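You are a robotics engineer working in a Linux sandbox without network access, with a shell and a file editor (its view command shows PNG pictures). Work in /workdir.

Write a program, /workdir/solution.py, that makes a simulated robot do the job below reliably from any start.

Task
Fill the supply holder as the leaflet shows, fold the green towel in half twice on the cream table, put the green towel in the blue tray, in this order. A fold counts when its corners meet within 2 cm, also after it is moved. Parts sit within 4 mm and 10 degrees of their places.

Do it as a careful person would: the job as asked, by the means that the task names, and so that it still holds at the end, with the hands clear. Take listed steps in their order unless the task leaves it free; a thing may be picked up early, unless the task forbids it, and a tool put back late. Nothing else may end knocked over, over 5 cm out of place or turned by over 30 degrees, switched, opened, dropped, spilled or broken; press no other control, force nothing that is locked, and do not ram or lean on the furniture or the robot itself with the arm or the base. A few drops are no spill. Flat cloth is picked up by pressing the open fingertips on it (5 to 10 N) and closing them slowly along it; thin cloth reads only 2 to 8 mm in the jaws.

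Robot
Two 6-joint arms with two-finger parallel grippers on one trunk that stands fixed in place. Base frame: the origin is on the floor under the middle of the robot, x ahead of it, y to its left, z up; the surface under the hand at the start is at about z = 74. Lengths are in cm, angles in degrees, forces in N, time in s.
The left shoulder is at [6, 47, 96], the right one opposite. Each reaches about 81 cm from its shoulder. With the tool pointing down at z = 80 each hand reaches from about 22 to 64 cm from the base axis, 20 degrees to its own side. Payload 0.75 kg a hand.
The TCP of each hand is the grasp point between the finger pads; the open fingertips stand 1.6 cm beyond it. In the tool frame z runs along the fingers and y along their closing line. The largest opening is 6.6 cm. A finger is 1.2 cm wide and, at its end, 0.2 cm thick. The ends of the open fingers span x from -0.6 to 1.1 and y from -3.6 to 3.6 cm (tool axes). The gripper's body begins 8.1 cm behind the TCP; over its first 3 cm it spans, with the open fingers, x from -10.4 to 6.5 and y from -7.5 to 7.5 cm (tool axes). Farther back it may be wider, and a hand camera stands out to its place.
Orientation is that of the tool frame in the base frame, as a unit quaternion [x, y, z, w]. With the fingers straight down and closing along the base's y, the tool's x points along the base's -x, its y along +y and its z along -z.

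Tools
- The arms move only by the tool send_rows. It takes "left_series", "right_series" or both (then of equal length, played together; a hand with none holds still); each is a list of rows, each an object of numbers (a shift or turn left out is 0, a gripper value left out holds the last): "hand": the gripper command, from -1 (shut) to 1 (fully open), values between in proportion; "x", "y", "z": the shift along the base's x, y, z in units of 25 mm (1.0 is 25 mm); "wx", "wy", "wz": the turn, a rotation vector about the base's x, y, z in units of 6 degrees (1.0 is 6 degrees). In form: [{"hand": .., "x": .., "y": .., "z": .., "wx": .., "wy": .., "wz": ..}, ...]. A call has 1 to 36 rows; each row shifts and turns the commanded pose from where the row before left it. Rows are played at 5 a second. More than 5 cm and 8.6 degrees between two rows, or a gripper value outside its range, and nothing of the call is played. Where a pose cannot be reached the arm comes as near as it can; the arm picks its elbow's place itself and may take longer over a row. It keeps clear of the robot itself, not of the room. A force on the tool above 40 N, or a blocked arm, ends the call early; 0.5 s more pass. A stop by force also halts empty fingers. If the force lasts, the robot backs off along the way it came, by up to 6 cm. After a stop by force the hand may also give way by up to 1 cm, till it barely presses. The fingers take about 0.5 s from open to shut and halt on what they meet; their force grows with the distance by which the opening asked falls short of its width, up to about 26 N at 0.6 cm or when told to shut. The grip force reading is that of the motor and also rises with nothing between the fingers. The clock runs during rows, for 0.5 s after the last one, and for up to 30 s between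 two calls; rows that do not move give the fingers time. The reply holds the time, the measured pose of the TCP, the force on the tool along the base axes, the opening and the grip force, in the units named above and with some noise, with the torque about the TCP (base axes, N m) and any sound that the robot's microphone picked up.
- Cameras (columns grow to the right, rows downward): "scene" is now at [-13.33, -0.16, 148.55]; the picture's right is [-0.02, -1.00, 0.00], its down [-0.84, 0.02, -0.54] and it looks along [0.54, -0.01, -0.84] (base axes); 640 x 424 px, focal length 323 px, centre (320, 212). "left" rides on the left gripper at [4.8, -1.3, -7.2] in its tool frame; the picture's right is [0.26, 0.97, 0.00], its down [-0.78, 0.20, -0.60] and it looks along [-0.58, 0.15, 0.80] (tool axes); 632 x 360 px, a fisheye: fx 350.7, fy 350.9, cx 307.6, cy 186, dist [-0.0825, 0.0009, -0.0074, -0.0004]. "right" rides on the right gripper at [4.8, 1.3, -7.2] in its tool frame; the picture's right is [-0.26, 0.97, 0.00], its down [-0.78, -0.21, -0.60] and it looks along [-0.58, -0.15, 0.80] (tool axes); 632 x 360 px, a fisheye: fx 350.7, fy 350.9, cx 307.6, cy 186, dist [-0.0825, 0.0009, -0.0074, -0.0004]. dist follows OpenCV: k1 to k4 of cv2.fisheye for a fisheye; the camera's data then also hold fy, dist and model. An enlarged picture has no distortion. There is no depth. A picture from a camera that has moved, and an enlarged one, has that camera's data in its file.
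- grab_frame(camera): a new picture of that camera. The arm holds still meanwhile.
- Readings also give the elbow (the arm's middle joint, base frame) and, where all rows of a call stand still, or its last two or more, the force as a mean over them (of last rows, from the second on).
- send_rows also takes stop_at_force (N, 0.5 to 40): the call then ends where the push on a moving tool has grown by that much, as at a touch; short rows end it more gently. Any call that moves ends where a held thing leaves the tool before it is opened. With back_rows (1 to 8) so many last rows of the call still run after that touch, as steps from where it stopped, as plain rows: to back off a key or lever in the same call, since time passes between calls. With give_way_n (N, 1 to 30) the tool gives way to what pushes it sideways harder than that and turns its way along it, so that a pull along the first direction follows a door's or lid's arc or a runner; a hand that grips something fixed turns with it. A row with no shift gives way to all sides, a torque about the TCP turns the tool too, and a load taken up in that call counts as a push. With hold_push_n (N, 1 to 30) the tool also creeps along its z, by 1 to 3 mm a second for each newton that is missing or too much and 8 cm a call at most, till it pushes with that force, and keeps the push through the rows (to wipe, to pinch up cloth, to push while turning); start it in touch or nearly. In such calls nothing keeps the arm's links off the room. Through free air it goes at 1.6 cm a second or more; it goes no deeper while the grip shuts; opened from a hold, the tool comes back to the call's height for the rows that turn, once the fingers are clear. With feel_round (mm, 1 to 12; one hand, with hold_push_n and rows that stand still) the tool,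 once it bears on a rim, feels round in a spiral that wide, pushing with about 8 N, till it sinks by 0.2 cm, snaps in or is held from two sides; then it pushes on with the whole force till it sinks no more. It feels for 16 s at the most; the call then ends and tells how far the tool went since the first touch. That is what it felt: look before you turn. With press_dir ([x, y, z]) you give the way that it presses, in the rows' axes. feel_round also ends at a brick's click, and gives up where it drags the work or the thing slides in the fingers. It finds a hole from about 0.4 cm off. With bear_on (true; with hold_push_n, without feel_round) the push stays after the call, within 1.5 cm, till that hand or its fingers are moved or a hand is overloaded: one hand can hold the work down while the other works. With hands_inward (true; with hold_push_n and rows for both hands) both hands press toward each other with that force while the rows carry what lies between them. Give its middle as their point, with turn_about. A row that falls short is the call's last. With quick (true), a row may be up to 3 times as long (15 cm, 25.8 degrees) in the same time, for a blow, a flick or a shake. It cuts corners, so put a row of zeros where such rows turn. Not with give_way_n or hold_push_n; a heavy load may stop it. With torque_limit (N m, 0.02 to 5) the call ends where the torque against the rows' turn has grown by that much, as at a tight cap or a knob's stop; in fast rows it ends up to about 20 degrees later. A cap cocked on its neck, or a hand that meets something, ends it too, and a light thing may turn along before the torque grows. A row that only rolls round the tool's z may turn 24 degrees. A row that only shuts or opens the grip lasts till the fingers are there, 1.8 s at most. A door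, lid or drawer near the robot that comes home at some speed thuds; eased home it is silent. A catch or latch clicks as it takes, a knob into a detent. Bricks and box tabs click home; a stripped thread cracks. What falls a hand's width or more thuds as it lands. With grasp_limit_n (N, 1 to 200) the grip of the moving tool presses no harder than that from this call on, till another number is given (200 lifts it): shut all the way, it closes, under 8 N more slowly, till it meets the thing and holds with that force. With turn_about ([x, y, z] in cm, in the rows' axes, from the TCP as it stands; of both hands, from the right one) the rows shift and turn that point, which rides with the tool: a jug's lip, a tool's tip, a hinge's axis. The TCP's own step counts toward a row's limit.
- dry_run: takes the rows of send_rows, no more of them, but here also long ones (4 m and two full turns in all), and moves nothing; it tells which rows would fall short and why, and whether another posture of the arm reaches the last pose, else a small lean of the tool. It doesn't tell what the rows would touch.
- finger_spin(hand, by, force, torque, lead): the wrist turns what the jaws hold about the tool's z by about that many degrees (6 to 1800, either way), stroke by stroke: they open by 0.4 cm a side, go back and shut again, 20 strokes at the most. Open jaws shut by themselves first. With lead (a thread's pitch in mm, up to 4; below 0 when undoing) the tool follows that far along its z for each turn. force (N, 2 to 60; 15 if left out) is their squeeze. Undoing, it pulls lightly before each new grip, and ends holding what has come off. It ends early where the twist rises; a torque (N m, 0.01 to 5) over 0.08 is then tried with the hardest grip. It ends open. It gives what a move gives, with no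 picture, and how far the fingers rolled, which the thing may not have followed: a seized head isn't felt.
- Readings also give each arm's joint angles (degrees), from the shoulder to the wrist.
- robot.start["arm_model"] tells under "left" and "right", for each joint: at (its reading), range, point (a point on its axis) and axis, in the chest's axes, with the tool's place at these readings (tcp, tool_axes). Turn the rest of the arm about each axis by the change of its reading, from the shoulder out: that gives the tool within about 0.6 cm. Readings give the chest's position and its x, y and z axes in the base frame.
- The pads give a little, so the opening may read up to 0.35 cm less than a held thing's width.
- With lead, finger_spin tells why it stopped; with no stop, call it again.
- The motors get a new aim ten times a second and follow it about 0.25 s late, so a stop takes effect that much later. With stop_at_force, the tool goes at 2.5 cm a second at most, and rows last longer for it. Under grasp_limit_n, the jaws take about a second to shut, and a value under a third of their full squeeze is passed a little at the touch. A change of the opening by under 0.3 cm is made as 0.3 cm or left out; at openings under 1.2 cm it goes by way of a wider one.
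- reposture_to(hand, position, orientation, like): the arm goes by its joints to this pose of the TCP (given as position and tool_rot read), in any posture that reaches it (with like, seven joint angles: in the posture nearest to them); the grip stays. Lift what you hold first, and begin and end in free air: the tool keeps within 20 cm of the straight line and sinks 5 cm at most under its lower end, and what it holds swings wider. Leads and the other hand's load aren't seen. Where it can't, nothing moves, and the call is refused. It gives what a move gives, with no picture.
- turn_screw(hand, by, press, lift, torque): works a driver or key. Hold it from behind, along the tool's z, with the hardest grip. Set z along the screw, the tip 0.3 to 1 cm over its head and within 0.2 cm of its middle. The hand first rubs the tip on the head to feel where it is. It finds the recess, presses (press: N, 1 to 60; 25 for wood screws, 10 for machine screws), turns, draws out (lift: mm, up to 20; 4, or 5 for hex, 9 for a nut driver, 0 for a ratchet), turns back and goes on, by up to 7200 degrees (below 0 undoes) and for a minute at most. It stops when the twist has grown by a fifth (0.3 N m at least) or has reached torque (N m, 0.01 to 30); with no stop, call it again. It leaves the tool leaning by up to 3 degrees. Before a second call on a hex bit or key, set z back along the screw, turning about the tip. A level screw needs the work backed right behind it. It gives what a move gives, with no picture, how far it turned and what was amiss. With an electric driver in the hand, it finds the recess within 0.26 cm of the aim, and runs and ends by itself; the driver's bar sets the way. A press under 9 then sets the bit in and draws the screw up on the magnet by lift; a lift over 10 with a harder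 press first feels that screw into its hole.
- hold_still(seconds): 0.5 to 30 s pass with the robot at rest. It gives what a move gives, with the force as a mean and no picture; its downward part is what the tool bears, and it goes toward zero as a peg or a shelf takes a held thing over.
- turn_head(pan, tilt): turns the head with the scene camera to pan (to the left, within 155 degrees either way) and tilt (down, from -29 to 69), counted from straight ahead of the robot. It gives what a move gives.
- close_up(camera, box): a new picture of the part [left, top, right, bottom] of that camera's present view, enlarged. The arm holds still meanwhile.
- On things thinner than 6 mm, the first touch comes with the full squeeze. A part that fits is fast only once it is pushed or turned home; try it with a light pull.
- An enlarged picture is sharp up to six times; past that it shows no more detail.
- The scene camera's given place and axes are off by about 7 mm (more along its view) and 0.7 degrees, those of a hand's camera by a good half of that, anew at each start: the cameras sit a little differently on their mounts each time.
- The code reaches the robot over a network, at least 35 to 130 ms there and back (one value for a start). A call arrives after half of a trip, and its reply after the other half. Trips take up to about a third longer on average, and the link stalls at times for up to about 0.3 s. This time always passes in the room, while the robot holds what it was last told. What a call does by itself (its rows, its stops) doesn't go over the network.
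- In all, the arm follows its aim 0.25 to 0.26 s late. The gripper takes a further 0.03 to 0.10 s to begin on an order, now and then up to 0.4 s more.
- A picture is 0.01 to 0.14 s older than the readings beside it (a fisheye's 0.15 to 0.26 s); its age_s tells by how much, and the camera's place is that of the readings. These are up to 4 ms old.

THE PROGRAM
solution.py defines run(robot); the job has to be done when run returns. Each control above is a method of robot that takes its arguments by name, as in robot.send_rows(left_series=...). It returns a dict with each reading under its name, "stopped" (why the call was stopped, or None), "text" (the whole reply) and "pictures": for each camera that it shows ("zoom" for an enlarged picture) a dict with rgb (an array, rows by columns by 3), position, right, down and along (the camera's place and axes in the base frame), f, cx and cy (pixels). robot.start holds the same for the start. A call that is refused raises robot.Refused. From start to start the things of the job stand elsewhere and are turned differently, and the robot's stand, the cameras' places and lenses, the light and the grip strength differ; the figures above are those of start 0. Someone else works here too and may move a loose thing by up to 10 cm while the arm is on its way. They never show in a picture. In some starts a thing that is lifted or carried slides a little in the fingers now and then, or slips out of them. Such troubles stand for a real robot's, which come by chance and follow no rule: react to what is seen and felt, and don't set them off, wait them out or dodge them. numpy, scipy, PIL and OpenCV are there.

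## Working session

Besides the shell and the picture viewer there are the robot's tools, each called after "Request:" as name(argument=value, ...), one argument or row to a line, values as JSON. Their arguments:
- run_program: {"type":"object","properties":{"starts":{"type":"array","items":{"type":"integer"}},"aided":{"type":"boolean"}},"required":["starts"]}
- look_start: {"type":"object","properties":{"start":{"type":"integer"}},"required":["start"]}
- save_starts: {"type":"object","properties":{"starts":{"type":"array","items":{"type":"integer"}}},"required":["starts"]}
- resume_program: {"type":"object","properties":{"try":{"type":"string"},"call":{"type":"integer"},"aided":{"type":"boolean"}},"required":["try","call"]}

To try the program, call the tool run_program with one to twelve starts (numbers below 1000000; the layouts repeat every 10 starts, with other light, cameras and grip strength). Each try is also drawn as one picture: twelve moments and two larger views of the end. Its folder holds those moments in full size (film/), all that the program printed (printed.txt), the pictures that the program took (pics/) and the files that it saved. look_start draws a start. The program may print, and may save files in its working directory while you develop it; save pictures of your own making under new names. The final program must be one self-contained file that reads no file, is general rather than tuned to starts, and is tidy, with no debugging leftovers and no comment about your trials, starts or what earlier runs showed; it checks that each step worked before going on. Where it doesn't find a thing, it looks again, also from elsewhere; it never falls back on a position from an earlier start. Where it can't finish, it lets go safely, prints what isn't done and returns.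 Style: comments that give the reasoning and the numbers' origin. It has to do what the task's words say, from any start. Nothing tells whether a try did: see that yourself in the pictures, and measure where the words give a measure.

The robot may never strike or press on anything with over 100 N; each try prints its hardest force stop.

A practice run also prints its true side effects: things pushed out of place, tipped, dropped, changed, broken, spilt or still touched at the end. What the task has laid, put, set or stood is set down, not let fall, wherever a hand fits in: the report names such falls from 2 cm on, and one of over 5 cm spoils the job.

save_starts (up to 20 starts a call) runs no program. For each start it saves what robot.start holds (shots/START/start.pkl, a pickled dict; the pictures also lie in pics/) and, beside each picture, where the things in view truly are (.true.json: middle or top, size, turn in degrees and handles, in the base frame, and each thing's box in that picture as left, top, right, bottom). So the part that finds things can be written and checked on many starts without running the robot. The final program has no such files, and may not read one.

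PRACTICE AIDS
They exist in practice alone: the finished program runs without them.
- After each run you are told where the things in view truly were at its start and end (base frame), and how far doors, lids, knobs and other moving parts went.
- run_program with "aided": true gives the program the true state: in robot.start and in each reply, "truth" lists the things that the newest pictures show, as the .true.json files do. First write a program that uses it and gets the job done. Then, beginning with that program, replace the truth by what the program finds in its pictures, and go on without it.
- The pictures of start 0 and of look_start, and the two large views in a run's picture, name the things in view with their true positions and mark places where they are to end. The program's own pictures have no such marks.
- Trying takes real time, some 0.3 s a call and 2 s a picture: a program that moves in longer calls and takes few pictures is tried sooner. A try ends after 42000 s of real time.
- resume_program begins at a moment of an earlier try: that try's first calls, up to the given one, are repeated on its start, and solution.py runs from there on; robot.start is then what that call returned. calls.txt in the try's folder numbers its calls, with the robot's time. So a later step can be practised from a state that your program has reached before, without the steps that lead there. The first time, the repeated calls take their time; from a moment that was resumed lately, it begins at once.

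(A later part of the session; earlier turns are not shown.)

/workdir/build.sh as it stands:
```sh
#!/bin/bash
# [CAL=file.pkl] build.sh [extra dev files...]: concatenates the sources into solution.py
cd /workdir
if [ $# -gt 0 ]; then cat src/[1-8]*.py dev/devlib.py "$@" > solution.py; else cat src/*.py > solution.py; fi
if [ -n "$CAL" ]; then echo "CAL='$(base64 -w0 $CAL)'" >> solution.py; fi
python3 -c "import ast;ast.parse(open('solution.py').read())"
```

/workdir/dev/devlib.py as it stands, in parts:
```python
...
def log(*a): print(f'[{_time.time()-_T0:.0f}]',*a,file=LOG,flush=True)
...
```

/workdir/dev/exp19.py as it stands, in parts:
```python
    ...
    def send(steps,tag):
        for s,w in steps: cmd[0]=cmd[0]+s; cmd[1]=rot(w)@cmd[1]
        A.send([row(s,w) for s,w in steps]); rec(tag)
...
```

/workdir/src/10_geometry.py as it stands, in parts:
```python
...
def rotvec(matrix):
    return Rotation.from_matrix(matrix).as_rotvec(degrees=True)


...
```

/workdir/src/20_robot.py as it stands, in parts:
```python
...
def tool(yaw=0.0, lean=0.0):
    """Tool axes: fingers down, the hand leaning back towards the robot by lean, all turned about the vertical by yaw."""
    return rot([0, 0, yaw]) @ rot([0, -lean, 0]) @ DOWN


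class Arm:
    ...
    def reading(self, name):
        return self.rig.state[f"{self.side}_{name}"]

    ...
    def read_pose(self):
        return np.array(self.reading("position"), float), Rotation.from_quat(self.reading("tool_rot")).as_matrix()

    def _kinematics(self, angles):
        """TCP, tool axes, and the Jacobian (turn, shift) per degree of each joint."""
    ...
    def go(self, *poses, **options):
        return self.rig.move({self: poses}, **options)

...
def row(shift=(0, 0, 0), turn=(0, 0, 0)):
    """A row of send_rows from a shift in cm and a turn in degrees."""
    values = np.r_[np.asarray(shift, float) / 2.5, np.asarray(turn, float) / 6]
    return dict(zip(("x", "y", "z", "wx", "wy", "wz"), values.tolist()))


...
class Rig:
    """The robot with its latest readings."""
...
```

```bash
cd /workdir; cat src/40_survey.py src/50_fill.py; cat dev/exp18.py dev/exp19.py
```

```text
# ---------------------------------------------------------------- finding the things

WORK_AREA = ([15, -65], [100, 65])                # the table top as far as the arms reach, and some more
OVERVIEW = [[22, 56, TABLE], [22, -50, TABLE], [90, 60, TABLE + 14], [90, -50, TABLE]]
HEAD_VIEWS = [(5, 50), (20, 46), (-10, 54)]       # pan and tilt; the first shows all of WORK_AREA


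class Leaflet(Solid):
    """The leaflet as an obstacle: a sheet on its foot line, leaning back by at least 15 degrees."""

    def __init__(self, left, right):
        back = np.cross(unit(left - right), UP)
        super().__init__((left + right) / 2, np.column_stack([back, unit(left - right), UP]) @ rot([0, 15, 0]))
        self.half = norm(left - right) / 2

    def gap(self, points):
        return box_gap(points, [0, -self.half, -5], [20, self.half, 29])


def block(low, high):
    """The eight corners of a box."""
    return np.array(list(itertools.product(*zip(low, high))), float)


def rectangles(view, colour, z, size):
    """Patches of a colour that might be a level rectangle of this size (long, short), the likeliest first:
    the middle of each, and axes with x along its long side."""
    plan, found = Plan(*WORK_AREA, 0.3, z), []
    for contour in blobs(plan.draw(view, colour_map(view, colour)) > 0.4, close=2, least=0.4 * np.prod(size) / 0.09):
        middle, sides, angle = cv2.minAreaRect(contour)
        misfit = norm(np.log(np.sort(sides)[::-1] * plan.cell / size)) + 1 - cv2.contourArea(contour) / np.prod(sides)
        yaw = angle + (90 if sides[1] > sides[0] else 0)
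        found.append((misfit, at(plan.place(middle), TABLE), rot([0, 0, (yaw + 90) % 180 - 90])))
    return [f[1:] for f in sorted(found, key=lambda f: f[0]) if f[0] < 1.0]


def fit_in_scene(view, thing):
    """The thing moved to where a scene picture shows it, and the share of its edges found there.

    Its known size tells its distance, so its height over the table shows the camera's own error.
    """
    start = rough_shift(view, thing, 1.6)
    change, share = align(view, thing, [0.5, 0.5, 6, 2, 2, 1.5], (12, 8, 6, 4, 3, 2), start=start)
    return thing.moved(change, thing.pos), share


def find_holder(rig, overview):
    size = [Holder.WIDTH, Holder.DEPTH]
    for middle, _ in rectangles(overview, "wood", TABLE + 1, size)[:3]:
        view = rig.zoom(middle + block([-11, -15, 0], [11, 15, 4]))
        for middle, axes in rectangles(view, "wood", TABLE + 1, size)[:1]:
            ways = [axes @ rot([0, 0, turn]) for turn in (90, -90)]
            holder, share = max((fit_in_scene(view, Holder(middle - way[:, 0] * size[1] / 2, way)) for way in ways),
                                key=lambda fit: fit[1])
            if share > 0.5:
                return holder
    return None


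def find_tray(rig, overview):
    for middle, _ in rectangles(overview, "blue", TABLE + 2, 2 * Tray.HALF + 1)[:2]:
        view = rig.zoom(middle + block([-19, -16, 0], [19, 16, 4]))
        for middle, axes in rectangles(view, "blue", TABLE + 2, 2 * Tray.HALF + 1)[:1]:
            tray, share = fit_in_scene(view, Tray(middle, axes))
            if share > 0.4:
                return tray
    return None


def find_table_edge(rig, overview):
    """x of the table's near edge in front of the robot, or of as much of it as the robot's stand lets be seen."""
    plan = Plan([15, -22], [60, 22], 0.25, TABLE)
    top = cv2.morphologyEx((plan.draw(overview, colour_map(overview, "cream")) > 0.5).astype(np.uint8), cv2.MORPH_OPEN, disc(1))
    return plan.low[0] + plan.cell * np.percentile(top.argmax(1)[top.any(1)], 30) if top.any() else None


def read_panel(view, contour):
    """If the patch is the leaflet's drawing of the filled holder from above: which part is at which seat."""
    hull = cv2.convexHull(contour)
    corners = cv2.approxPolyDP(hull, 0.04 * cv2.arcLength(hull, True), True)[:, 0].astype(np.float32)
    if len(corners) != 4 or cv2.contourArea(contour) < 0.85 * cv2.contourArea(hull):
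        return None
    corners = corners[[np.argmax(corners @ way) for way in ([-1, 1], [1, 1], [1, -1], [-1, -1])]]
    half, depth = Holder.WIDTH / 2, Holder.DEPTH   # the drawing has the pockets at the bottom, the pegs at the top
    to_picture = cv2.getPerspectiveTransform(np.float32([[0, half], [0, -half], [depth, -half], [depth, half]]), corners)
    seats = Holder.PEGS + Holder.POCKETS
    match = np.zeros((len(PARTS), len(seats)))
    for (i, part), (j, seat) in itertools.product(enumerate(PARTS), enumerate(seats)):
        on_peg = j < len(Holder.PEGS)
        if on_peg == part.name.endswith("spool") and (on_peg or part.radius < seat[2]):
            circle = ring([*seat[:2], 0], 0.3 if part.top_radius < 1 else 0.72 * part.radius)[:, :2]
            uv = cv2.perspectiveTransform(circle[None].astype(np.float32), to_picture)[0]
            shade = sample(colour_map(view, part.colour), uv)
            if part.colour == "orange":   # the bottle's white shoulder is larger than its cap, and not like wood
                uv = cv2.perspectiveTransform(ring([*seat[:2], 0], 1.15)[None, :, :2].astype(np.float32), to_picture)[0]
                shade = np.minimum(sample(colour_map(view, "white") + colour_map(view, "cream"), uv), 1)
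            match[i, j] = shade.mean()
    chosen = linear_sum_assignment(-match)
    if np.sort(match[chosen])[1] < 0.4 or match[chosen].min() == 0:   # five clear ones also settle the sixth
        return None
    return {PARTS[i].name: seats[j] for i, j in zip(*chosen)}


def find_leaflet(rig, overview):
    """The seat of each part as the leaflet shows it, and the leaflet itself; None if it cannot be read."""
    def drawings(view, least):
        for contour in blobs(colour_map(view, "wood") > 0.3, close=1, least=least):
            shape = filled(cv2.convexHull(contour), view.rgb.shape)
            size = np.sqrt(shape.sum())
            around = cv2.dilate(shape, disc(0.15 * size + 1)) > cv2.dilate(shape, disc(0.05 * size))
            if colour_map(view, "white")[around].mean() > 0.4:
                yield contour

    found = list(drawings(overview, 60))
    if not found:
        return None
    view = rig.zoom(overview.on_plane(np.vstack(found), TABLE), margin=18)
    pixels = view.rgb.reshape(-1, 3)
    view.maps["table"] = np.median(pixels[pixels.min(1) > np.median(pixels.min(1))], axis=0) * CREAM / PAPER
    for contour in drawings(view, 1000):
        seats = read_panel(view, contour)
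        if seats:
            sheet = max(blobs(colour_map(view, "white") > 0.5, close=3),
                        key=lambda c: cv2.pointPolygonTest(c, contour.mean(0), True))
            ground = view.on_plane(sheet, TABLE)
            hull = ground[cv2.convexHull(ground[:, :2].astype(np.float32), returnPoints=False)[:, 0]]
            sides = list(zip(hull, np.roll(hull, -1, axis=0)))   # anticlockwise: the near ones run from left to right
            start, end = max(sides, key=lambda side: side[0][1] - side[1][1])
            way = unit(end - start)
            foot = (ground - start)[np.abs((ground - start) @ np.cross(UP, way)) < 2] @ way
            return seats, Leaflet(start + foot.min() * way, start + foot.max() * way)
    return None


class Towel:
    """The towel as a scene picture shows it: its green pattern seen from above, and its outline."""

    def __init__(self, view, rough):
        self.view, self.plan = view, Plan(rough.min(0) - 12, rough.max(0) + 12, 0.1, TABLE + 0.1)
        self.pattern = self.plan.draw(view, greenness(view.rgb))
        self.outline = self.plan.place(blobs(self.pattern > 0.03, close=10)[0])
        self.middle = (self.outline.min(0) + self.outline.max(0)) / 2


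def find_towel(rig, overview):
    plan = Plan(*WORK_AREA, 0.3, TABLE)
    for contour in blobs(plan.draw(overview, colour_map(overview, "green")) > 0.4, close=4, least=100 / 0.09)[:1]:
        rough = plan.place(contour)
        return Towel(rig.zoom(block(rough.min(0) - [3, 3, 0], rough.max(0) + [3, 3, 2])), rough)
    return None


def look_for(rig, finder, what, overview=None):
    """Run a finder on a picture of the table; failing that, clear the view and try with the head turned."""
    found = finder(rig, overview or rig.zoom(OVERVIEW))
    for head in HEAD_VIEWS if found is None else ():
        rig.park()
        rig.aim_head(*head)
        found = finder(rig, rig.zoom(OVERVIEW))
        if found is not None:
            if head != HEAD_VIEWS[0]:
                rig.aim_head(*HEAD_VIEWS[0])
            break
    if found is None:
        raise Trouble(f"cannot find {what}")
    return found


def level_scene(rig, holder, tray, eye):
    """Correct the scene camera, along its view and about the forward axis, so that both things stand on the table."""
    places = np.array([holder.world([Holder.DEPTH / 2, 0, 0]), tray.pos])
    along = unit(SCENE_PIVOT - eye)
    slopes = np.c_[np.radians(places[:, 1] - SCENE_PIVOT[1]), [along[2]] * 2]
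    roll, shift = np.linalg.solve(slopes.T @ slopes + np.diag([0.1, 0.02]), slopes.T @ (TABLE - places[:, 2]))
    rig.scene_error = np.r_[roll, 0, 0, shift * along]
    return [thing.moved(rig.scene_error, SCENE_PIVOT).levelled() for thing in (holder, tray)]


def locate(view, part, feet, others=(), mask=None, lift=0.0):
    """The part standing at the best of these places, or None. lift is how far its height may be off."""
    part = part.posed(part.pos, np.eye(3))
    foot, score = best_foot(view, part, feet, mask)
    if score < 0.55:
        return None
    part = part.posed(foot, np.eye(3))
    pixels = view.focal[0] / norm(foot - view.pos)   # per cm
    reaches = [max(k * pixels, 2) for k in (0.4, 0.25, 0.15, 0.08, 0.05)]
    change, share = align(view, part, [0, 0, 0, 0.5, 0.5, lift], reaches, others=others, mask=mask)
    return part.moved(change, foot) if share > 0.35 else None


def area(middle, half, z, cell=0.5):
    """A list of places on a level grid round middle."""
    return Plan(middle[:2] - half, middle[:2] + half + cell, cell, z).points.reshape(-1, 3)

# ---------------------------------------------------------------- filling the holder

PAD = np.array([0.12, 0.0, 0.7])   # the middle of the finger pads, tool axes
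PARTS_AREA = ([20, 8, TABLE], [85, 62, TABLE + 8])


class Filler:
    """Puts the parts into the holder with the left hand."""

    def __init__(self, rig, holder, leaflet, seats):
        self.rig, self.arm, self.holder, self.leaflet, self.seats = rig, rig.left, holder, leaflet, seats
        self.parts = {}   # by name, where last seen

    def seat(self, part):
        """Where the part's foot belongs."""
        return self.holder.world([*self.seats[part.name][:2], Holder.FLOOR])

    def others(self, part):
        return [p for name, p in self.parts.items() if name != part.name]

    def survey(self):
        view = self.rig.zoom(self.holder.pos + block([-26, -16, 0], [16, 24, 6]))
        feet = area(self.holder.pos, 28, TABLE)
        feet = feet[view.inside(view.project(feet))]
        for part in PARTS:
            found = locate(view, part, feet)
            log(part.name,found and found.pos)
            if found:
                self.parts[part.name] = found

    def grip_height(self, part):
        """Of the pads over the part's foot: the fingertips have to stay above the rail when it is in a pocket."""
        return 1.9 if part.name.endswith("spool") else 2.7

    def grasp_pose(self, part, foot, axes):
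        return foot + UP * self.grip_height(part) - axes @ PAD, axes

    def clearance(self, pose, opening, obstacles):
        points = pose[0] + hand_points(opening) @ pose[1].T
        return min(thing.distance(points).min() for thing in obstacles)

    def plans(self, part):
        """Tool axes for picking the part up and for setting it down, the roomiest pairs first.

        Both have the same lean, so that the part stays upright; a lean also gives reach.
        """
        obstacles, found = self.others(part) + [self.holder, self.leaflet], []
        front = heading(self.holder.axes[:, 0])
        for lean in (10, 15, 20, 25, 0):
            choices = []
            for foot, opening, rise, yaws in ((part.pos, self.opening(part), 5, range(-100, 101, 10)),
                                              (self.seat(part), 2 * part.radius + 0.9, 5, range(-40, 41, 10))):
                poses = {yaw: self.grasp_pose(part, foot, tool(front + yaw, lean)) for yaw in yaws}
                choices.append([(min(self.clearance(pose, opening, obstacles), 1.0) - 0.004 * abs(yaw), pose[1])
                                for yaw, pose in poses.items() if self.arm.reaches(pose[0] + UP * rise, pose[1])])
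            found += [(min(a, b) + 0.3 * (a + b) - 0.01 * abs(lean - 10), pick, place)
                      for (a, pick), (b, place) in itertools.product(*choices)]
        found.sort(key=lambda plan: -plan[0])
        log('plans',[(round(s,2),rotvec(a@DOWN.T).round(),rotvec(b@DOWN.T).round()) for s,a,b in found[:2]])
        return [plan[1:] for plan in found]

    @staticmethod
    def opening(part):
        return min(2 * part.radius + 2.0, 6.5)

    def sight_holder(self, view, others, span):
        """Learn the arm's error here from the holder's edges in a hand picture; returns the corrected picture."""
        mask = finger_mask(self.arm, view)
        start = rough_shift(view, self.holder, span, others, mask)
        spread = np.array([1.5, 1.5, 1.5, 0.5, 0.5, 0.4]) * span
        change, share = align(view, self.holder, spread, (12, 8, 5, 3, 2, 2), view.tcp, start, others, mask)
        log(' holder',change,round(share,2),len(seen_edges(view,self.holder,others,mask)[0]))
        keep(view,[self.holder.moved(change,view.tcp)],others,mask)
        if share < 0.45:
            return None
        self.arm.correct(-change)
        view = view.moved(-change, view.tcp)
        view.tcp, view.tool = self.arm.pose()
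        return view

    def pick(self, part):
        arm = self.arm
        pick, place = self.plans(part)[0]
        pos, _ = self.grasp_pose(part, part.pos, pick)
        above = at(pos, TABLE + part.height + 3.0)
        self.travel(above, pick, opening=self.opening(part))
        view = arm.look()
        mask = finger_mask(arm, view)
        seen = locate(view, part, area(part.pos, 3, TABLE, 0.4), self.others(part), mask, lift=0.4)
        log(' seen',seen and seen.pos-part.pos)
        keep(view,[seen or part],[],mask)
        pos, _ = self.grasp_pose(part, seen.pos, pick)
        arm.go((at(pos, above[2] - 1), pick), (pos + 0.5 * UP, pick), speed=10)
        arm.settle(pos, pick, 0.15, 3)
        arm.grip(0, rows=5, grasp_limit_n=GRIP)
        log(' grip',st(arm),arm.pose()[0]-pos)
        tcp, axes = arm.pose()
        return seen.posed(axes.T @ (seen.pos - tcp) * [1, 0, 1], axes.T), place

    def travel(self, pos, axes, clear=11.0, **options):
        """Up, across and down, with the TCP at least clear above the table on the way."""
        now, now_axes = self.arm.pose()
        height = max(TABLE + clear, min(now[2], pos[2]))
        stopped = self.arm.go((at(now, max(height, now[2])), now_axes), (at(pos, max(height, pos[2])), axes), (pos, axes),
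                              speed=18, **options)
        log(' travel',self.arm.pose()[0]-pos,stopped)

    def sight_held(self, view, held):
        """The held part's pose in tool axes, from a hand picture."""
        part = held.posed(view.tcp + view.tool @ held.pos, view.tool @ held.axes)
        mask = finger_mask(self.arm, view, 5)
        pivot = part.world([0, 0, self.grip_height(part)])
        change, share = align(view, part, [3, 3, 0, 0.3, 0.3, 0.3], (20, 14, 9, 6, 4, 3, 2), pivot, mask=mask)
        part = part.moved(change, pivot)
        log(' held',change,round(share,2),part.axes[:,2])
        keep(view,[part],[],mask)
        return part.posed(view.tool.T @ (part.pos - view.tcp), view.tool.T @ part.axes), part

    def place(self, held, axes):
        arm, seat = self.arm, self.seat(held)
        on_peg = held.name.endswith("spool")
        rim = (Holder.PEG_TOP if on_peg else Holder.RAIL_TOP) - Holder.FLOOR

        def pose(height):
            return seat + UP * height - axes @ held.pos, axes

        self.travel(*pose(rim + 1.3), clear=9.0 + self.grip_height(held))
        for k in range(2):
            view = arm.look()
            held, part = self.sight_held(view, held)
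            self.sight_holder(view, self.others(held) + [part], 0.6)
            tcp, now = arm.pose()
            log(' miss',tcp+now@held.pos-seat-UP*rim)
            axes = rot(np.cross((now @ held.axes)[:, 2], UP) * 57.3) @ now
            arm.settle(*pose(rim + (0.5 if k == 0 else 0.25)), 0.05)
        for height in np.arange(rim - 0.3, -0.3, -0.6).tolist() + [-0.3]:
            stopped = arm.go(pose(height), speed=2.5, stop_at_force=6)
            tcp, now = arm.pose()
            log(' down',round(height,2),tcp+now@held.pos-seat,arm.reading('force'),stopped)
            if stopped: break
        arm.grip(2 * held.radius + 0.9, rows=3)
        tcp, now = arm.pose()
        arm.go((tcp + UP * (held.height + 1.5), now), speed=10)
        self.parts[held.name] = held.posed(seat, np.eye(3))
GRIP=15
def run(robot):
    rig=Rig(robot); rig.park(); rig.aim_head(*HEAD_VIEWS[0]); o=rig.zoom(OVERVIEW)
    holder,tray=level_scene(rig,look_for(rig,find_holder,'holder',o),look_for(rig,find_tray,'tray',o),o.pos)
    o=o.moved(rig.scene_error,SCENE_PIVOT)
    seats,leaflet=look_for(rig,find_leaflet,'leaflet',o); edge=look_for(rig,find_table_edge,'edge',o); towel=look_for(rig,find_towel,'towel',o)
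    log(rig.scene_error,holder.pos,tray.pos,leaflet.pos,leaflet.half,edge,towel.middle)
    F=Filler(rig,holder,leaflet,seats); F.survey(); A=rig.left
    A.go((at(towel.middle+[-10,12,0],90),DOWN),speed=20); sight_towel(A,towel)
    p=holder.world([0,0,12]); A.go((p,tool(0,10))); log(A.can_go((p+[40,0,0],DOWN)),A.can_go((p+[1,0,0],DOWN)))
    F.sight_holder(A.look(),list(F.parts.values()),1.4)
    for part in PARTS:
        log('==',part.name)
        held,axes=F.pick(F.parts[part.name]); F.place(held,axes)
    rig.park(); rig.zoom(holder.pos+block([-2,-12,0],[14,12,8]))
    for part in PARTS: log(part.name,tpart(rig,part.name))
def run(robot):
    rig=Rig(robot); A=rig.left; D=[]; cmd=[*A.read_pose()]
    def rec(tag): D.append((tag,rig.state['t'],cmd[0].copy(),cmd[1].copy(),*A.read_pose(),A.reading('force'),A.reading('joint angles')))
    def send(steps,tag):
        for s,w in steps: cmd[0]=cmd[0]+s; cmd[1]=rot(w)@cmd[1]
        A.send([row(s,w) for s,w in steps]); rec(tag)
    def hold(n,s=0.5):
        for _ in range(n): rig.call('hold_still',seconds=s); rec('h')
    Z=np.zeros(3)
    send([((np.array([54,36,90])-cmd[0])/8,np.array([0,-10/8,0]))]*8,'go'); hold(4); hold(1,2)
    send([(np.array([0,0,-1.]),Z)]*3,'down'); hold(3)
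    for ax in (1,0,2):
        e=np.eye(3)[ax]
        for s in (.3,.3,.3,-.3,-.3,-.3,-.3,-.3,.3,.3):
            send([(e*s,Z)],f'{ax}{s:+}'); hold(1)
        hold(1,2)
    _pickle.dump(D,open('data.pkl','wb'))
```

```bash
cd /workdir; cat dev/devlib.py dev/exp4.py dev/exp12.py dev/exp13.py dev/joints.py dev/lib.py dev/mk.sh dev/show.sh
```

```text
# ---- dev helpers
import pickle as _pickle
LOG=open('log.txt','w')
np.set_printoptions(precision=2,suppress=True,linewidth=200)
import time as _time
_T0=_time.time()
def log(*a): print(f'[{_time.time()-_T0:.0f}]',*a,file=LOG,flush=True)
def truth(rig,name):
    for t in rig.state.get('truth',[]):
        if t['name']==name: return t
def tw(rig):
    t=truth(rig,'green towel')
    if not t: return 'no towel'
    c=np.array(t['own_corners'])
    return f"{c.tolist()} open {t.get('lies_open')} top {t.get('top_z')}"
def st(arm):
    p,R=arm.pose()
    return f"{arm.side} t={arm.rig.state['t']} p={p} w={rotvec(R@DOWN.T)} F={arm.reading('force')} width={arm.width} gf={arm.reading('gripper_force')}"
def lean(arm,p,a):
    d=unit(np.array(p[:2])-arm.shoulder[:2]); return rot(np.array([d[1],-d[0],0])*a)
def box(lo,hi): return list(itertools.product(*zip(lo,hi)))
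def park(rig): rig.move({a:[([25,a.sign*50,108],DOWN)] for a in (rig.left,rig.right)},speed=20)
def save_cal(rig,name):
    _pickle.dump({a.side:(a.sightings,a.weights,a.mount,a.model) for a in (rig.left,rig.right)}|{'scene':rig.scene,'shift':rig.scene_shift},open(name,'wb'))
def calibrate(rig):
    park(rig); rig.aim_head(5,50)
    c=np.array(truth(rig,'green towel')['centre'])
    sv=rig.zoom(box(c-[17,24,0],c+[17,24,0]))
    plan=Plan([15,-35],[85,35],0.1,74.1); ref=plan.draw(sv,greenness(sv.rgb))
    for arm in (rig.left,rig.right):
        for i,(dx,y,z,a) in enumerate([(-10,12,90,0),(6,12,85,20),(-11,15,83,0)]):
            p=[c[0]+dx,arm.sign*y,z]; arm.go((p,lean(arm,p,a)@DOWN))
            v,tcp=arm.look()
            if i==0:
                log('mount',find_mount(arm,v),arm.mount); v,tcp=arm.look()
            s,x=match_towel(v,tcp,plan,ref,9 if i==0 else 3); arm.correct(x); log(arm.side,s,x)
        arm.go(([28,arm.sign*35,100],DOWN))
    return c,plan,ref
def corners(plan,ref):
    m=cv2.morphologyEx((ref>0.06).astype('u1'),cv2.MORPH_CLOSE,disc(12))
    cs=max(cv2.findContours(m,cv2.RETR_EXTERNAL,cv2.CHAIN_APPROX_NONE)[0],key=cv2.contourArea)[:,0]
    P=plan.place(cs)
    return np.array([P[np.argmax(P[:,:2]@d)] for d in ([-1,1],[-1,-1],[1,-1],[1,1])])
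def upright(arm,p,yaw=0):
    for a in range(0,50,2):
        R=lean(arm,p,a)@rot([0,0,yaw])@DOWN
        y=unit(at(rot([0,0,yaw])[:,1],0)); z=unit(R[:,2]-y*(R[:,2]@y)); R=np.c_[np.cross(y,z),y,z]
        if arm.reaches(np.array(p)-TIP*z,R): return R
    return R

def load_cal(rig):
    import base64
    d=_pickle.loads(base64.b64decode(CAL))
    for a in (rig.left,rig.right): a.sightings,a.weights,a.mount,a.model=d[a.side]
    rig.scene=View.__new__(View); rig.scene.__dict__.update(d['scene']); rig.scene_shift=d['shift']
    return d
def save_cal(rig,name='cal.pkl',**k):
    sc=dict(rig.scene.__dict__); sc['rgb']=None
    _pickle.dump({a.side:(a.sightings,getattr(a,'weights',None),a.mount,a.model) for a in (rig.left,rig.right)}|{'scene':sc,'shift':rig.scene_shift}|k,open(name,'wb'))

def pinch2(rig,G,Rs,w,force=7,n=8,above=4):
    tcp={a:at(G[a],74.1)-TIP*Rs[a][:,2] for a in G}
    rig.move({a:[(tcp[a]+[0,0,above],Rs[a])] for a in G},opening=w,speed=20)
    rig.move({a:[(tcp[a]+[0,0,1.0],Rs[a])] for a in G},speed=8)
    rig.move({a:[(tcp[a]+[0,0,0.7],Rs[a])] for a in G})
    rows=[{}]*6+[{'hand':hand_value(x)} for x in np.linspace(w,0,n+1)[1:]]+[{}]*1
    r=rig.call('send_rows',**{a.side+'_series':rows for a in G},hold_push_n=force,press_dir=[0,0,-1])
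    if r['stopped']: rig.call('send_rows',**{a.side+'_series':[{'hand':-1}] for a in G})
    log('shut',[(a.pose()[0]+TIP*a.pose()[1][:,2]-G[a],a.width) for a in G],str(r['stopped'])[:20])
def carry(rig,paths,speed=12):
    for _ in range(4):
        s=rig.move(paths,speed=speed)
        if not s: return
        a=next(iter(paths)); k=int(np.argmin([norm(p-a.pose()[0]) for p,_ in paths[a]]))
        log('stop',s[:60],k,[b.width for b in paths])
        paths={b:v[min(k+1,len(v)-1):] for b,v in paths.items()}
def tool_(yaw,lean=0):
    return rot([0,0,yaw])@rot([0,-lean,0])@DOWN
def least_lean(arm,p,yaw):
    for a in range(0,50,2):
        R=tool(yaw,a)
        if arm.reaches(np.array(p)-TIP*R[:,2],R): break
    return a
def fold_err(rig):
    t=truth(rig,'green towel');c=np.array(t['own_corners']);return f"L {c[3]-c[0]} R {c[2]-c[1]} open {t['lies_open']} top {t['top_z']}"
def resumed(robot):
    import base64
    d=_pickle.loads(base64.b64decode(CAL))
    if 'arm_model' not in robot.start: robot.start['arm_model']={k:d[k][3] for k in ('left','right')}
    rig=Rig(robot); load_cal(rig); return rig,d
def tips(p,R): return (np.asarray(p,float)-TIP*R[:,2],R)
def cs(rig):
    t=truth(rig,'green towel');c=np.array(t['own_corners']);return f"{c.round(1).tolist()} max {norm(c[:,None]-c[None]).max():.1f} top {t['top_z']}"
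def tipof(a):
    p,R=a.pose(); return p+TIP*R[:,2]
def follow(arm,poses,speed=12):
    for p in poses:
        for k in range(3):
            s=arm.go(p,speed=speed); miss=norm(arm.pose()[0]-p[0])
            if miss<2.5: break
            log('short',miss,s,arm.rig.state['text'][:400])
def sweep(arm,edge,inward,w=5.5,gap=1.0,tilt=3,force=7,n=10,keep=1.0,shot=None,flip=1,**kw):
    u=unit(at(inward,0)); y=u*flip; R=np.c_[np.cross(y,-UP),y,-UP]; R=rot(np.cross(u,UP)*tilt)@R
    mid=at(edge,74.1)+u*(w/2-gap)
    arm.go(tips(mid+[0,0,5],R),opening=w,speed=20)
    arm.go(tips(mid+[0,0,1.5],R),speed=8); arm.go(tips(mid+[0,0,1.0],R))
    opt=dict(hold_push_n=force,press_dir=[0,0,-1],**kw)
    arm.send([{}]*6,bear_on=True,**opt); log('down',tipof(arm)-mid,st(arm),arm.reading('ft_torque'))
    ws=np.linspace(w,0,n+1)[1:]
    rows=[{'hand':hand_value(x),**row(u*keep*w/2/n)} for x in ws]
    if shot:
        arm.send(rows[:n//2],bear_on=True,**opt); shot('half'); log(tipof(arm)-mid,arm.width); rows=rows[n//2:]
    arm.send(rows+[{}],**opt); log('shut',tipof(arm)-mid,st(arm))
    return R
def lv(arm):
    F=np.array(arm.reading('force'));T=np.array(arm.reading('ft_torque'));p,R=arm.pose()
    return f"tip {tipof(arm)} w {rotvec(R@DOWN.T)} Fz {F[2]} lever {100*(T@R[:,0])/max(F[2],1):.1f}"
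def cpinch(arm,G,R,w=6.5,n=12,force=7,level=False):
    G=at(G,74.1)
    arm.go(tips(G+[0,0,5],R),opening=w,speed=20)
    arm.go(tips(G+[0,0,1.5],R),speed=8); arm.go(tips(G+[0,0,1.0],R))
    opt=dict(hold_push_n=force,press_dir=[0,0,-1])
    arm.send([{}]*6,bear_on=True,**opt); log('down',lv(arm))
    if level:
        arm.send([{}]*6,give_way_n=level,**opt); log('level',lv(arm))
    arm.send([{'hand':hand_value(x)} for x in np.linspace(w,0,n+1)[1:]]+[{}],**opt); log('shut',tipof(arm)-G,arm.width)
_K=[0]
def keep(view,things,others=(),mask=None):
    im=view.rgb.copy()
    if mask is not None: im[mask>0]=im[mask>0]//2+np.uint8([40,0,0])
    for t in things:
        for a in seen_edges(view,t,others,mask)[1]: cv2.circle(im,(int(a[0]*16),int(a[1]*16)),11,(0,255,255),-1,cv2.LINE_AA,4)
    _K[0]+=1; cv2.imwrite(f'k{_K[0]:03d}.jpg',im[:,:,::-1])
def tpart(rig,name):
    t=next((t for t in rig.state.get('truth',[]) if all(w in t['name'] for w in name.split())),None)
    return t and (t['centre'],t['tilt'])
def run(robot):
    rig,d=resumed(robot); C=d['C']+np.array([[0,.6,0],[0,0,0],[.3,0,0],[.3,.6,0]]); c=d['c']
    shot=lambda s:(rig.zoom(box(c-[22,24,0],c+[15,24,10])),log(s,tw(rig)))
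    L,R=rig.left,rig.right
    G={L:(C[3]+C[0])/2+[0,-P['iy'],0],R:(C[2]+C[1])/2+[0,P['iy'],0]}
    Rs={a:tool(-a.sign*90) for a in G}; log(P)
    pinch2(rig,G,Rs,P['w'],n=P['n'])
    shot('pinched')
    def path(pts): return {a:[tips([x,G[a][1]-a.sign*P['slack'],74+z],rot([0,-l,0])@Rs[a]) for x,z,l in pts] for a in G}
    xm=c[0]; xe=P['xe']
    carry(rig,path([(xm,6,0),(xm,15,0),(xe+2,14,0)])); shot('up'); log([a.width for a in G])
    carry(rig,path([(xe-2,10,10),(xe-7,5,20),(xe-11,2,30),(xe-13,1.5,30)])); shot('laid'); log([a.width for a in G])
    rig.call('send_rows',left_series=[{'hand':hand_value(P['wo'])},{}],right_series=[{'hand':hand_value(P['wo'])},{}])
    rig.move({a:[(a.pose()[0]+[-4,0,2.5],a.pose()[1]),(a.pose()[0]+[-4,0,10],Rs[a]),([32,a.sign*38,98],Rs[a])] for a in G},speed=22)
    shot('end'); log(fold_err(rig)); save_cal(rig,C=C,c=c)
def run(robot):
    rig,d=resumed(robot); OFF=np.array([-0.2,-1.0,0])
    shot=lambda s:(rig.zoom(box([28,-10,74],[48,20,82])),log(s,cs(rig)))
    own=lambda:np.array(truth(rig,'green towel')['own_corners'])+OFF
    A=rig.left; log(P); C=own()
    l=(C[0]+C[3])/2;r=(C[1]+C[2])/2; u=unit(at(l-r,0)); ex=np.array([u[1],-u[0],0])
    E=l-6.7*ex; E[1]=max(C[0][1],C[3][1])-0.5
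    R0=sweep(A,E,-u,flip=-1,**P['sw']); log(cs(rig))
    if A.width<0.25: return
    x=E[0]
    T=lambda y,z,l=0:tips([x,y,74+z],rot([-l,0,0])@DOWN)
    log(A.go(*[T(*p) for p in P['drag']],speed=12)); shot('dragged'); log(A.width,tipof(A))
    C=own(); ye=(C[1][1]+C[2][1])/2; x=(C[1][0]+C[2][0])/2-6.7
    log(A.go(*[T(ye+a,b,c) for a,b,c in P['over']],speed=12)); shot('laid'); log(A.width,tipof(A)-OFF)
    A.grip(P['wo'],rows=2); shot('open')
    A.go(*[T(ye+a,b,c) for a,b,c in P['push']],speed=10); shot('pushed'); log(tipof(A)-OFF)
    A.go(T(ye,10,30),([32,38,98],DOWN),speed=22)
    shot('end'); rig.zoom(box([30,ye-3,74],[46,ye+8,77])); save_cal(rig)
def run(robot):
    rig,d=resumed(robot); OFF=np.array([-0.2,-1.0,0])
    own=lambda:np.array(truth(rig,'green towel')['own_corners'])+OFF
    A=rig.right; log(P); C=own(); fl=P['fl']
    E=C.mean(0)-[P['ix'],0,0]; E[1]=C[:,1].min()+0.3
    near=lambda s:(rig.zoom(box(E-[9,6,0],E+[7,14,5])),log(s,cs(rig)))
    shot=lambda s:(rig.zoom(box([32,-44,74],[58,-20,80])),log(s,cs(rig)))
    if fl: A.go(([36,-22,95],tool(90)),speed=22)
    R0=sweep(A,E,[0,1,0],flip=-1 if fl else 1,**P['sw']); log(cs(rig))
    if A.width<0.3: return
    T=lambda x,y,z,yaw,l=0:tips([x,y,74+z],rot([0,0,yaw])@rot([l,0,0])@rot([0,0,fl])@DOWN)
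    for seg in P['path']:
        log(A.go(*[T(*p) for p in seg],speed=12)); shot('seg'); log(A.width,tipof(A)-OFF)
    A.grip(6.6,rows=3); shot('open'); p,Rr=A.pose()
    A.go((p-5*Rr[:,2]+[0,0,1],Rr),(p-8*Rr[:,2]+[0,0,12],Rr),speed=15)
    shot('end')
exec(open('/workdir/dev/lib.py').read())
class Rb: start=pickle.load(open('/workdir/shots/1/start.pkl','rb'))
rig=Rig(Rb); A=rig.left
def ik(pos,axes,ang):
    ang=np.array(ang,float)
    for _ in range(30):
        tcp,tl,J=A._kinematics(ang); miss=np.r_[rotvec(axes@tl.T),pos-tcp]
        if norm(miss)<1e-4: break
        ang[A.JOINTS]+=np.linalg.solve(J,miss)
    return ang[A.JOINTS]
if __name__=='__main__':
    D=pickle.load(open(sys.argv[1]+'/data.pkl','rb')); q0=ik(*D[0][2:4],D[0][-1])
    for tag,t,cp,cR,p,R,F,ang in D:
        qc,q=ik(cp,cR,ang),ik(p,R,ang)
        print(f'{tag:6}{t:5.1f}',p-cp,(qc-q0)[:4],(q-q0)[:4],'lag',qc-q)
import sys,glob,pickle,json,time
sys.path.insert(0,'/workdir/dev')
from off import load,save
for _f in sorted(glob.glob('/workdir/src/[1-8]*.py')): exec(compile(open(_f).read(),_f,'exec'))
np.set_printoptions(precision=2,suppress=True,linewidth=200)
def mkview(d):
    v=View.__new__(View); v.__dict__.update(d); v.maps={}; return v
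def grid(ims,cols,f='/workdir/pics/a.png',scale=1):
    h=max(i.shape[0] for i in ims);w=max(i.shape[1] for i in ims)
    ims=[np.dstack([i]*3) if i.ndim==2 else i for i in ims]
    ims=[cv2.copyMakeBorder(i.astype('u1'),0,h-i.shape[0],0,w-i.shape[1],0) for i in ims]
    ims+=[ims[0]*0]*(-len(ims)%cols)
    m=np.vstack([np.hstack(ims[i:i+cols]) for i in range(0,len(ims),cols)])
    save(f,cv2.resize(m,None,fx=scale,fy=scale,interpolation=cv2.INTER_AREA))
def dots(im,uv,col=(0,255,255),r=0.7):
    for a in np.asarray(uv).reshape(-1,2):
        if np.all(np.abs(a)<5000): cv2.circle(im,(int(a[0]*16),int(a[1]*16)),int(r*16),col,-1,cv2.LINE_AA,4)
    return im
CC=dict(cream=(120,110,60),white=(255,255,255),wood=(200,90,200),green=(0,255,0),blue=(0,80,255),red=(255,0,0),yellow=(255,255,0),orange=(255,140,0))
def classes(v): return sum(colour_map(v,k)[...,None]*np.array(c) for k,c in CC.items()).clip(0,255)
#!/bin/bash
# mk.sh cal exp 'python overriding P'
cd /workdir; echo "$3" > /tmp/P.py; CAL=$1 ./build.sh $2 /tmp/P.py
#!/bin/bash
# show.sh n cols scale : logs and zoom montage of the last n runs
cd /workdir; F=""
for R in $(ls -d runs/* | tail -$1); do echo $R; cut -c1-${W:-200} $R/log.txt; tail -3 $R/printed.txt 2>/dev/null| cut -c1-300; F="$F $(ls $R/pics/*zoom.png | tail -${K:-4})"; done
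python3 mont.py pics/a.png $2 $3 $F; date
```

```bash
cd /workdir; cat > dev/exp20.py <<'E'
def run(robot):
    rig=Rig(robot)
    for A,poses in ((rig.left,[([35,40,90],tool(0,5)),([52,36,86],tool(0,10)),([66,36,88],tool(0,22))]),(rig.right,[([45,-20,88],tool(0,10))])):
      for p,R in poses:
        A.go((np.array(p,float),R),speed=20); out=[]
        for k,s in enumerate((1,-1,1,-1)):
            p0,R0=A.read_pose(); J=A._kinematics(np.array(A.reading('joint angles')))[2]
            dq=s*np.array([2.5,3,3,2.5,2.5,2.5])*[1,1,-1,1,1,1]
            x=J@dq/2
            A.send([row(x[3:],x[:3])]*2+[{}]*(k//2*3))
            p1,R1=A.read_pose(); J=(J+A._kinematics(np.array(A.reading('joint angles')))[2])/2
            lost=np.linalg.solve(J,2*x-np.r_[rotvec(R1@R0.T),p1-p0])*np.sign(dq)
            if k: out.append(lost)
        log(A.side,p,*out)
E
./build.sh dev/exp20.py
```

```text
(no output)
```

Request:
run_program(
  starts=[100,101,102,103],
)

```text
start 100: the program ran to its end; ended at 27 s after 20 calls; force stops 0; side effects: none; picture: runs/028_start100/film.png
truly, at the start (base frame, cm): green wire spool middle [43.4, 43.1, 75.5], turned -92.0 degrees; red wire spool middle [40.3, 54.5, 75.5], turned -176.0 degrees; black wire spool middle [36.3, 27.5, 75.5], turned -26.0 degrees; glue bottle middle [49.8, 50.3, 77.9], turned -51.0 degrees; blue fuse jar middle [36.3, 34.7, 76.1], turned -118.0 degrees; yellow grease pot middle [34.6, 42.6, 75.6], turned 12.0 degrees; green towel middle [42.1, 2.2, 74.1], its own corners [[26.1, 21.8, 74.1], [29.5, -18.2, 74.1], [57.2, -16.9, 74.1], [53.8, 23.0, 74.1]], 100% lying open; cream table top [60.0, 1.5, 74.0], turned -90.0 degrees; towel tray top [45.0, -33.0, 74.4], turned -90.0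 degrees; blue tray middle [45.0, -33.0, 75.7], turned -90.0 degrees; leaflet middle [75.4, 29.7, 87.3], turned -102.0 degrees
truly, at the end (base frame, cm): green wire spool middle [43.4, 43.1, 75.5], turned -92.0 degrees; red wire spool middle [40.3, 54.5, 75.5], turned -176.0 degrees; black wire spool middle [36.3, 27.5, 75.5], turned -26.0 degrees; glue bottle middle [49.8, 50.3, 77.9], turned -51.0 degrees; blue fuse jar middle [36.3, 34.7, 76.1], turned -118.0 degrees; yellow grease pot middle [34.6, 42.6, 75.6], turned 12.0 degrees; green towel middle [42.1, 2.2, 74.1], its own corners [[26.1, 21.8, 74.1], [29.5, -18.2, 74.1], [57.2, -16.9, 74.1], [53.8, 23.0, 74.1]], 100% lying open; cream table top [60.0, 1.5, 74.0], turned -90.0 degrees; towel tray top [45.0, -33.0, 74.4], turned -90.0 degrees; leaflet middle [75.4, 29.7, 87.3], turned -102.0 degrees; blue tray middle [45.0, -33.0, 75.7], turned -90.0 degrees; six volt battery middle [66.0, 80.0, 85.1], turned -90.0 degrees

start 101: the program ran to its end; ended at 26 s after 20 calls; force stops 0; side effects: none; picture: runs/028_start101/film.png
truly, at the start (base frame, cm): green wire spool middle [42.2, 47.9, 75.5], turned -106.0 degrees; red wire spool middle [43.5, 39.5, 75.5], turned 169.0 degrees; black wire spool middle [41.1, 29.8, 75.5], turned 156.0 degrees; glue bottle middle [32.7, 34.9, 77.9], turned -107.0 degrees; blue fuse jar middle [29.2, 43.0, 76.1], turned 176.0 degrees; yellow grease pot middle [32.2, 53.2, 75.6], turned 138.0 degrees; green towel middle [50.4, 0.6, 74.1], its own corners [[35.0, 20.6, 74.1], [37.2, -19.4, 74.1], [64.9, -19.0, 74.1], [62.7, 21.1, 74.1]], 100% lying open; cream table top [60.0, 1.5, 74.0], turned -90.0 degrees; towel tray top [45.0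, -33.0, 74.4], turned -90.0 degrees; leaflet middle [76.0, 32.2, 87.3], turned -95.0 degrees; blue tray middle [45.0, -33.0, 75.7], turned -90.0 degrees
truly, at the end (base frame, cm): green wire spool middle [42.2, 47.9, 75.5], turned -106.0 degrees; red wire spool middle [43.5, 39.5, 75.5], turned 169.0 degrees; black wire spool middle [41.1, 29.8, 75.5], turned 156.0 degrees; glue bottle middle [32.7, 34.9, 77.9], turned -107.0 degrees; blue fuse jar middle [29.2, 43.0, 76.1], turned 176.0 degrees; yellow grease pot middle [32.2, 53.2, 75.6], turned 138.0 degrees; green towel middle [50.4, 0.6, 74.1], its own corners [[35.0, 20.6, 74.1], [37.2, -19.4, 74.1], [64.9, -19.0, 74.1], [62.7, 21.1, 74.1]], 100% lying open; cream table top [60.0, 1.5, 74.0], turned -90.0 degrees; towel tray top [45.0, -33.0, 74.4], turned -90.0 degrees; leaflet middle [76.0, 32.2, 87.3], turned -95.0 degrees; blue tray middle [45.0, -33.0, 75.7], turned -90.0 degrees; six volt battery middle [66.0, 80.0, 85.1], turned -90.0 degrees

start 102: the program ran to its end; ended at 27 s after 20 calls; force stops 0; side effects: none; picture: runs/028_start102/film.png
truly, at the start (base frame, cm): green wire spool middle [55.9, 51.4, 75.5], turned 69.0 degrees; red wire spool middle [49.5, 28.3, 75.5], turned -66.0 degrees; black wire spool middle [38.4, 42.5, 75.5], turned -151.0 degrees; glue bottle middle [38.4, 33.8, 77.9], turned 65.0 degrees; blue fuse jar middle [33.7, 53.8, 76.1], turned 80.0 degrees; yellow grease pot middle [43.2, 53.1, 75.6], turned -28.0 degrees; green towel middle [51.9, 0.5, 74.1], its own corners [[34.6, 18.9, 74.1], [40.8, -20.8, 74.1], [68.3, -17.5, 74.1], [62.1, 22.1, 74.1]], 100% lying open; cream table top [65.0, 1.5, 74.0], turned -90.0 degrees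; towel tray top [50.0, -33.0, 74.4], turned -90.0 degrees; blue tray middle [50.0, -33.0, 75.7], turned -90.0 degrees
truly, at the end (base frame, cm): green wire spool middle [55.9, 51.4, 75.5], turned 69.0 degrees; red wire spool middle [49.5, 28.3, 75.5], turned -66.0 degrees; black wire spool middle [38.4, 42.5, 75.5], turned -151.0 degrees; glue bottle middle [38.4, 33.8, 77.9], turned 65.0 degrees; blue fuse jar middle [33.7, 53.8, 76.1], turned 80.0 degrees; yellow grease pot middle [43.2, 53.1, 75.6], turned -28.0 degrees; green towel middle [51.9, 0.5, 74.1], its own corners [[34.6, 18.9, 74.1], [40.8, -20.8, 74.1], [68.3, -17.5, 74.1], [62.1, 22.1, 74.1]], 100% lying open; cream table top [65.0, 1.5, 74.0], turned -90.0 degrees; towel tray top [50.0, -33.0, 74.4], turned -90.0 degrees; leaflet middle [80.6, 33.0, 87.3], turned -103.0 degrees; blue tray middle [50.0, -33.0, 75.7], turned -90.0 degrees; six volt battery middle [71.0, 80.0, 85.1], turned -90.0 degrees

start 103: the program ran to its end; ended at 27 s after 20 calls; force stops 0; side effects: none; picture: runs/028_start103/film.png
truly, at the start (base frame, cm): green wire spool middle [32.6, 54.3, 75.5], turned -175.0 degrees; red wire spool middle [37.7, 35.2, 75.5], turned -91.0 degrees; black wire spool middle [39.2, 27.9, 75.5], turned 89.0 degrees; glue bottle middle [47.2, 51.1, 77.9], turned -42.0 degrees; blue fuse jar middle [44.4, 42.1, 76.1], turned -132.0 degrees; yellow grease pot middle [30.3, 42.2, 75.6], turned -99.0 degrees; green towel middle [46.2, -1.3, 74.1], its own corners [[30.3, 18.4, 74.1], [33.5, -21.6, 74.1], [61.2, -20.5, 74.1], [58.0, 19.5, 74.1]], 100% lying open; cream table top [60.0, 1.5, 74.0], turned -90.0 degrees; towel tray top [45.0, -33.0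, 74.4], turned -90.0 degrees; blue tray middle [45.0, -33.0, 75.7], turned -90.0 degrees; leaflet middle [75.7, 21.2, 87.3], turned -91.0 degrees
truly, at the end (base frame, cm): green wire spool middle [32.6, 54.3, 75.5], turned -175.0 degrees; red wire spool middle [37.7, 35.2, 75.5], turned -91.0 degrees; black wire spool middle [39.2, 27.9, 75.5], turned 89.0 degrees; glue bottle middle [47.2, 51.1, 77.9], turned -42.0 degrees; blue fuse jar middle [44.4, 42.1, 76.1], turned -132.0 degrees; yellow grease pot middle [30.3, 42.2, 75.6], turned -99.0 degrees; green towel middle [46.2, -1.3, 74.1], its own corners [[30.3, 18.4, 74.1], [33.5, -21.6, 74.1], [61.2, -20.5, 74.1], [58.0, 19.5, 74.1]], 100% lying open; cream table top [60.0, 1.5, 74.0], turned -90.0 degrees; towel tray top [45.0, -33.0, 74.4], turned -90.0 degrees; leaflet middle [75.7, 21.2, 87.3], turned -91.0 degrees; blue tray middle [45.0, -33.0, 75.7], turned -90.0 degrees
```

```bash
cd /workdir; for r in runs/028*; do echo $r; cat $r/log.txt; done
```

```text
runs/028_start100
[19] left [35, 40, 90] [0.86 0.79 1.03 0.11 0.41 0.71] [0.91 0.54 0.66 0.   0.2  0.78] [ 0.52  0.58  0.48  0.4  -0.11  0.08]
[38] left [52, 36, 86] [ 0.36  1.43  0.8   0.34 -0.28  0.34] [0.19 1.34 0.94 0.6  0.35 0.23] [0.22 1.41 0.89 0.7  0.22 0.11]
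[57] left [66, 36, 88] [0.04 1.98 1.14 0.23 0.15 0.58] [0.01 2.01 1.58 0.43 0.58 0.57] [-0.1   1.85  1.26  0.83  0.28  0.19]
[77] right [45, -20, 88] [0.57 1.5  1.14 0.35 0.42 0.67] [0.57 1.81 1.52 0.47 0.48 0.35] [0.45 1.78 1.55 0.47 0.61 0.37]
runs/028_start101
[18] left [35, 40, 90] [0.63 1.29 1.21 0.56 0.45 0.46] [0.53 1.12 1.25 0.66 0.77 0.36] [0.45 1.14 1.22 0.59 0.61 0.25]
[37] left [52, 36, 86] [0.29 1.6  1.35 0.59 0.63 0.37] [0.22 1.65 1.39 0.52 0.64 0.3 ] [0.32 1.8  1.63 0.71 0.94 0.08]
[54] left [66, 36, 88] [0.02 1.95 1.52 0.8  0.53 0.34] [-0.01  1.74  1.02  0.59  0.11  0.28] [0.13 1.8  0.97 0.35 0.13 0.53]
[76] right [45, -20, 88] [0.33 1.46 1.08 0.53 0.3  0.2 ] [0.42 1.31 1.08 0.18 0.35 0.42] [0.41 1.5  1.32 0.25 0.58 0.28]
runs/028_start102
[19] left [35, 40, 90] [0.33 0.97 1.11 0.5  0.09 0.41] [ 0.13  0.7   0.95  0.69  0.4  -0.06] [ 0.15  1.02  1.16  0.65  0.42 -0.07]
[37] left [52, 36, 86] [0.24 1.26 0.9  0.4  0.1  0.43] [0.17 1.54 1.2  0.53 0.31 0.6 ] [0.1  1.51 1.03 0.66 0.14 0.25]
[55] left [66, 36, 88] [-0.03  1.69  0.81  0.72 -0.01  0.57] [-0.11  1.69  0.56  0.72 -0.57  0.51] [-0.04  1.76  0.98  0.57 -0.24  0.26]
[72] right [45, -20, 88] [0.61 1.49 1.14 0.57 0.28 0.58] [0.41 1.57 1.24 0.71 0.29 0.28] [0.51 1.55 1.12 0.49 0.11 0.53]
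runs/028_start103
[19] left [35, 40, 90] [0.57 1.08 1.42 0.5  0.76 0.78] [0.76 0.79 0.96 0.45 0.25 0.48] [0.59 0.72 0.89 0.41 0.25 0.27]
[35] left [52, 36, 86] [0.44 1.7  1.18 0.65 0.22 0.27] [0.52 1.35 0.77 0.22 0.14 0.34] [0.42 1.35 1.16 0.51 0.47 0.19]
[52] left [66, 36, 88] [0.29 1.57 0.66 0.28 0.04 0.62] [0.15 1.59 0.79 0.69 0.12 0.17] [0.16 1.89 1.5  0.4  0.43 0.05]
[70] right [45, -20, 88] [-0.02  1.22  0.8   0.9   0.11 -0.19] [0.3  1.45 0.92 0.69 0.08 0.44] [ 0.48  1.28  0.56  0.37 -0.12  0.59]
```

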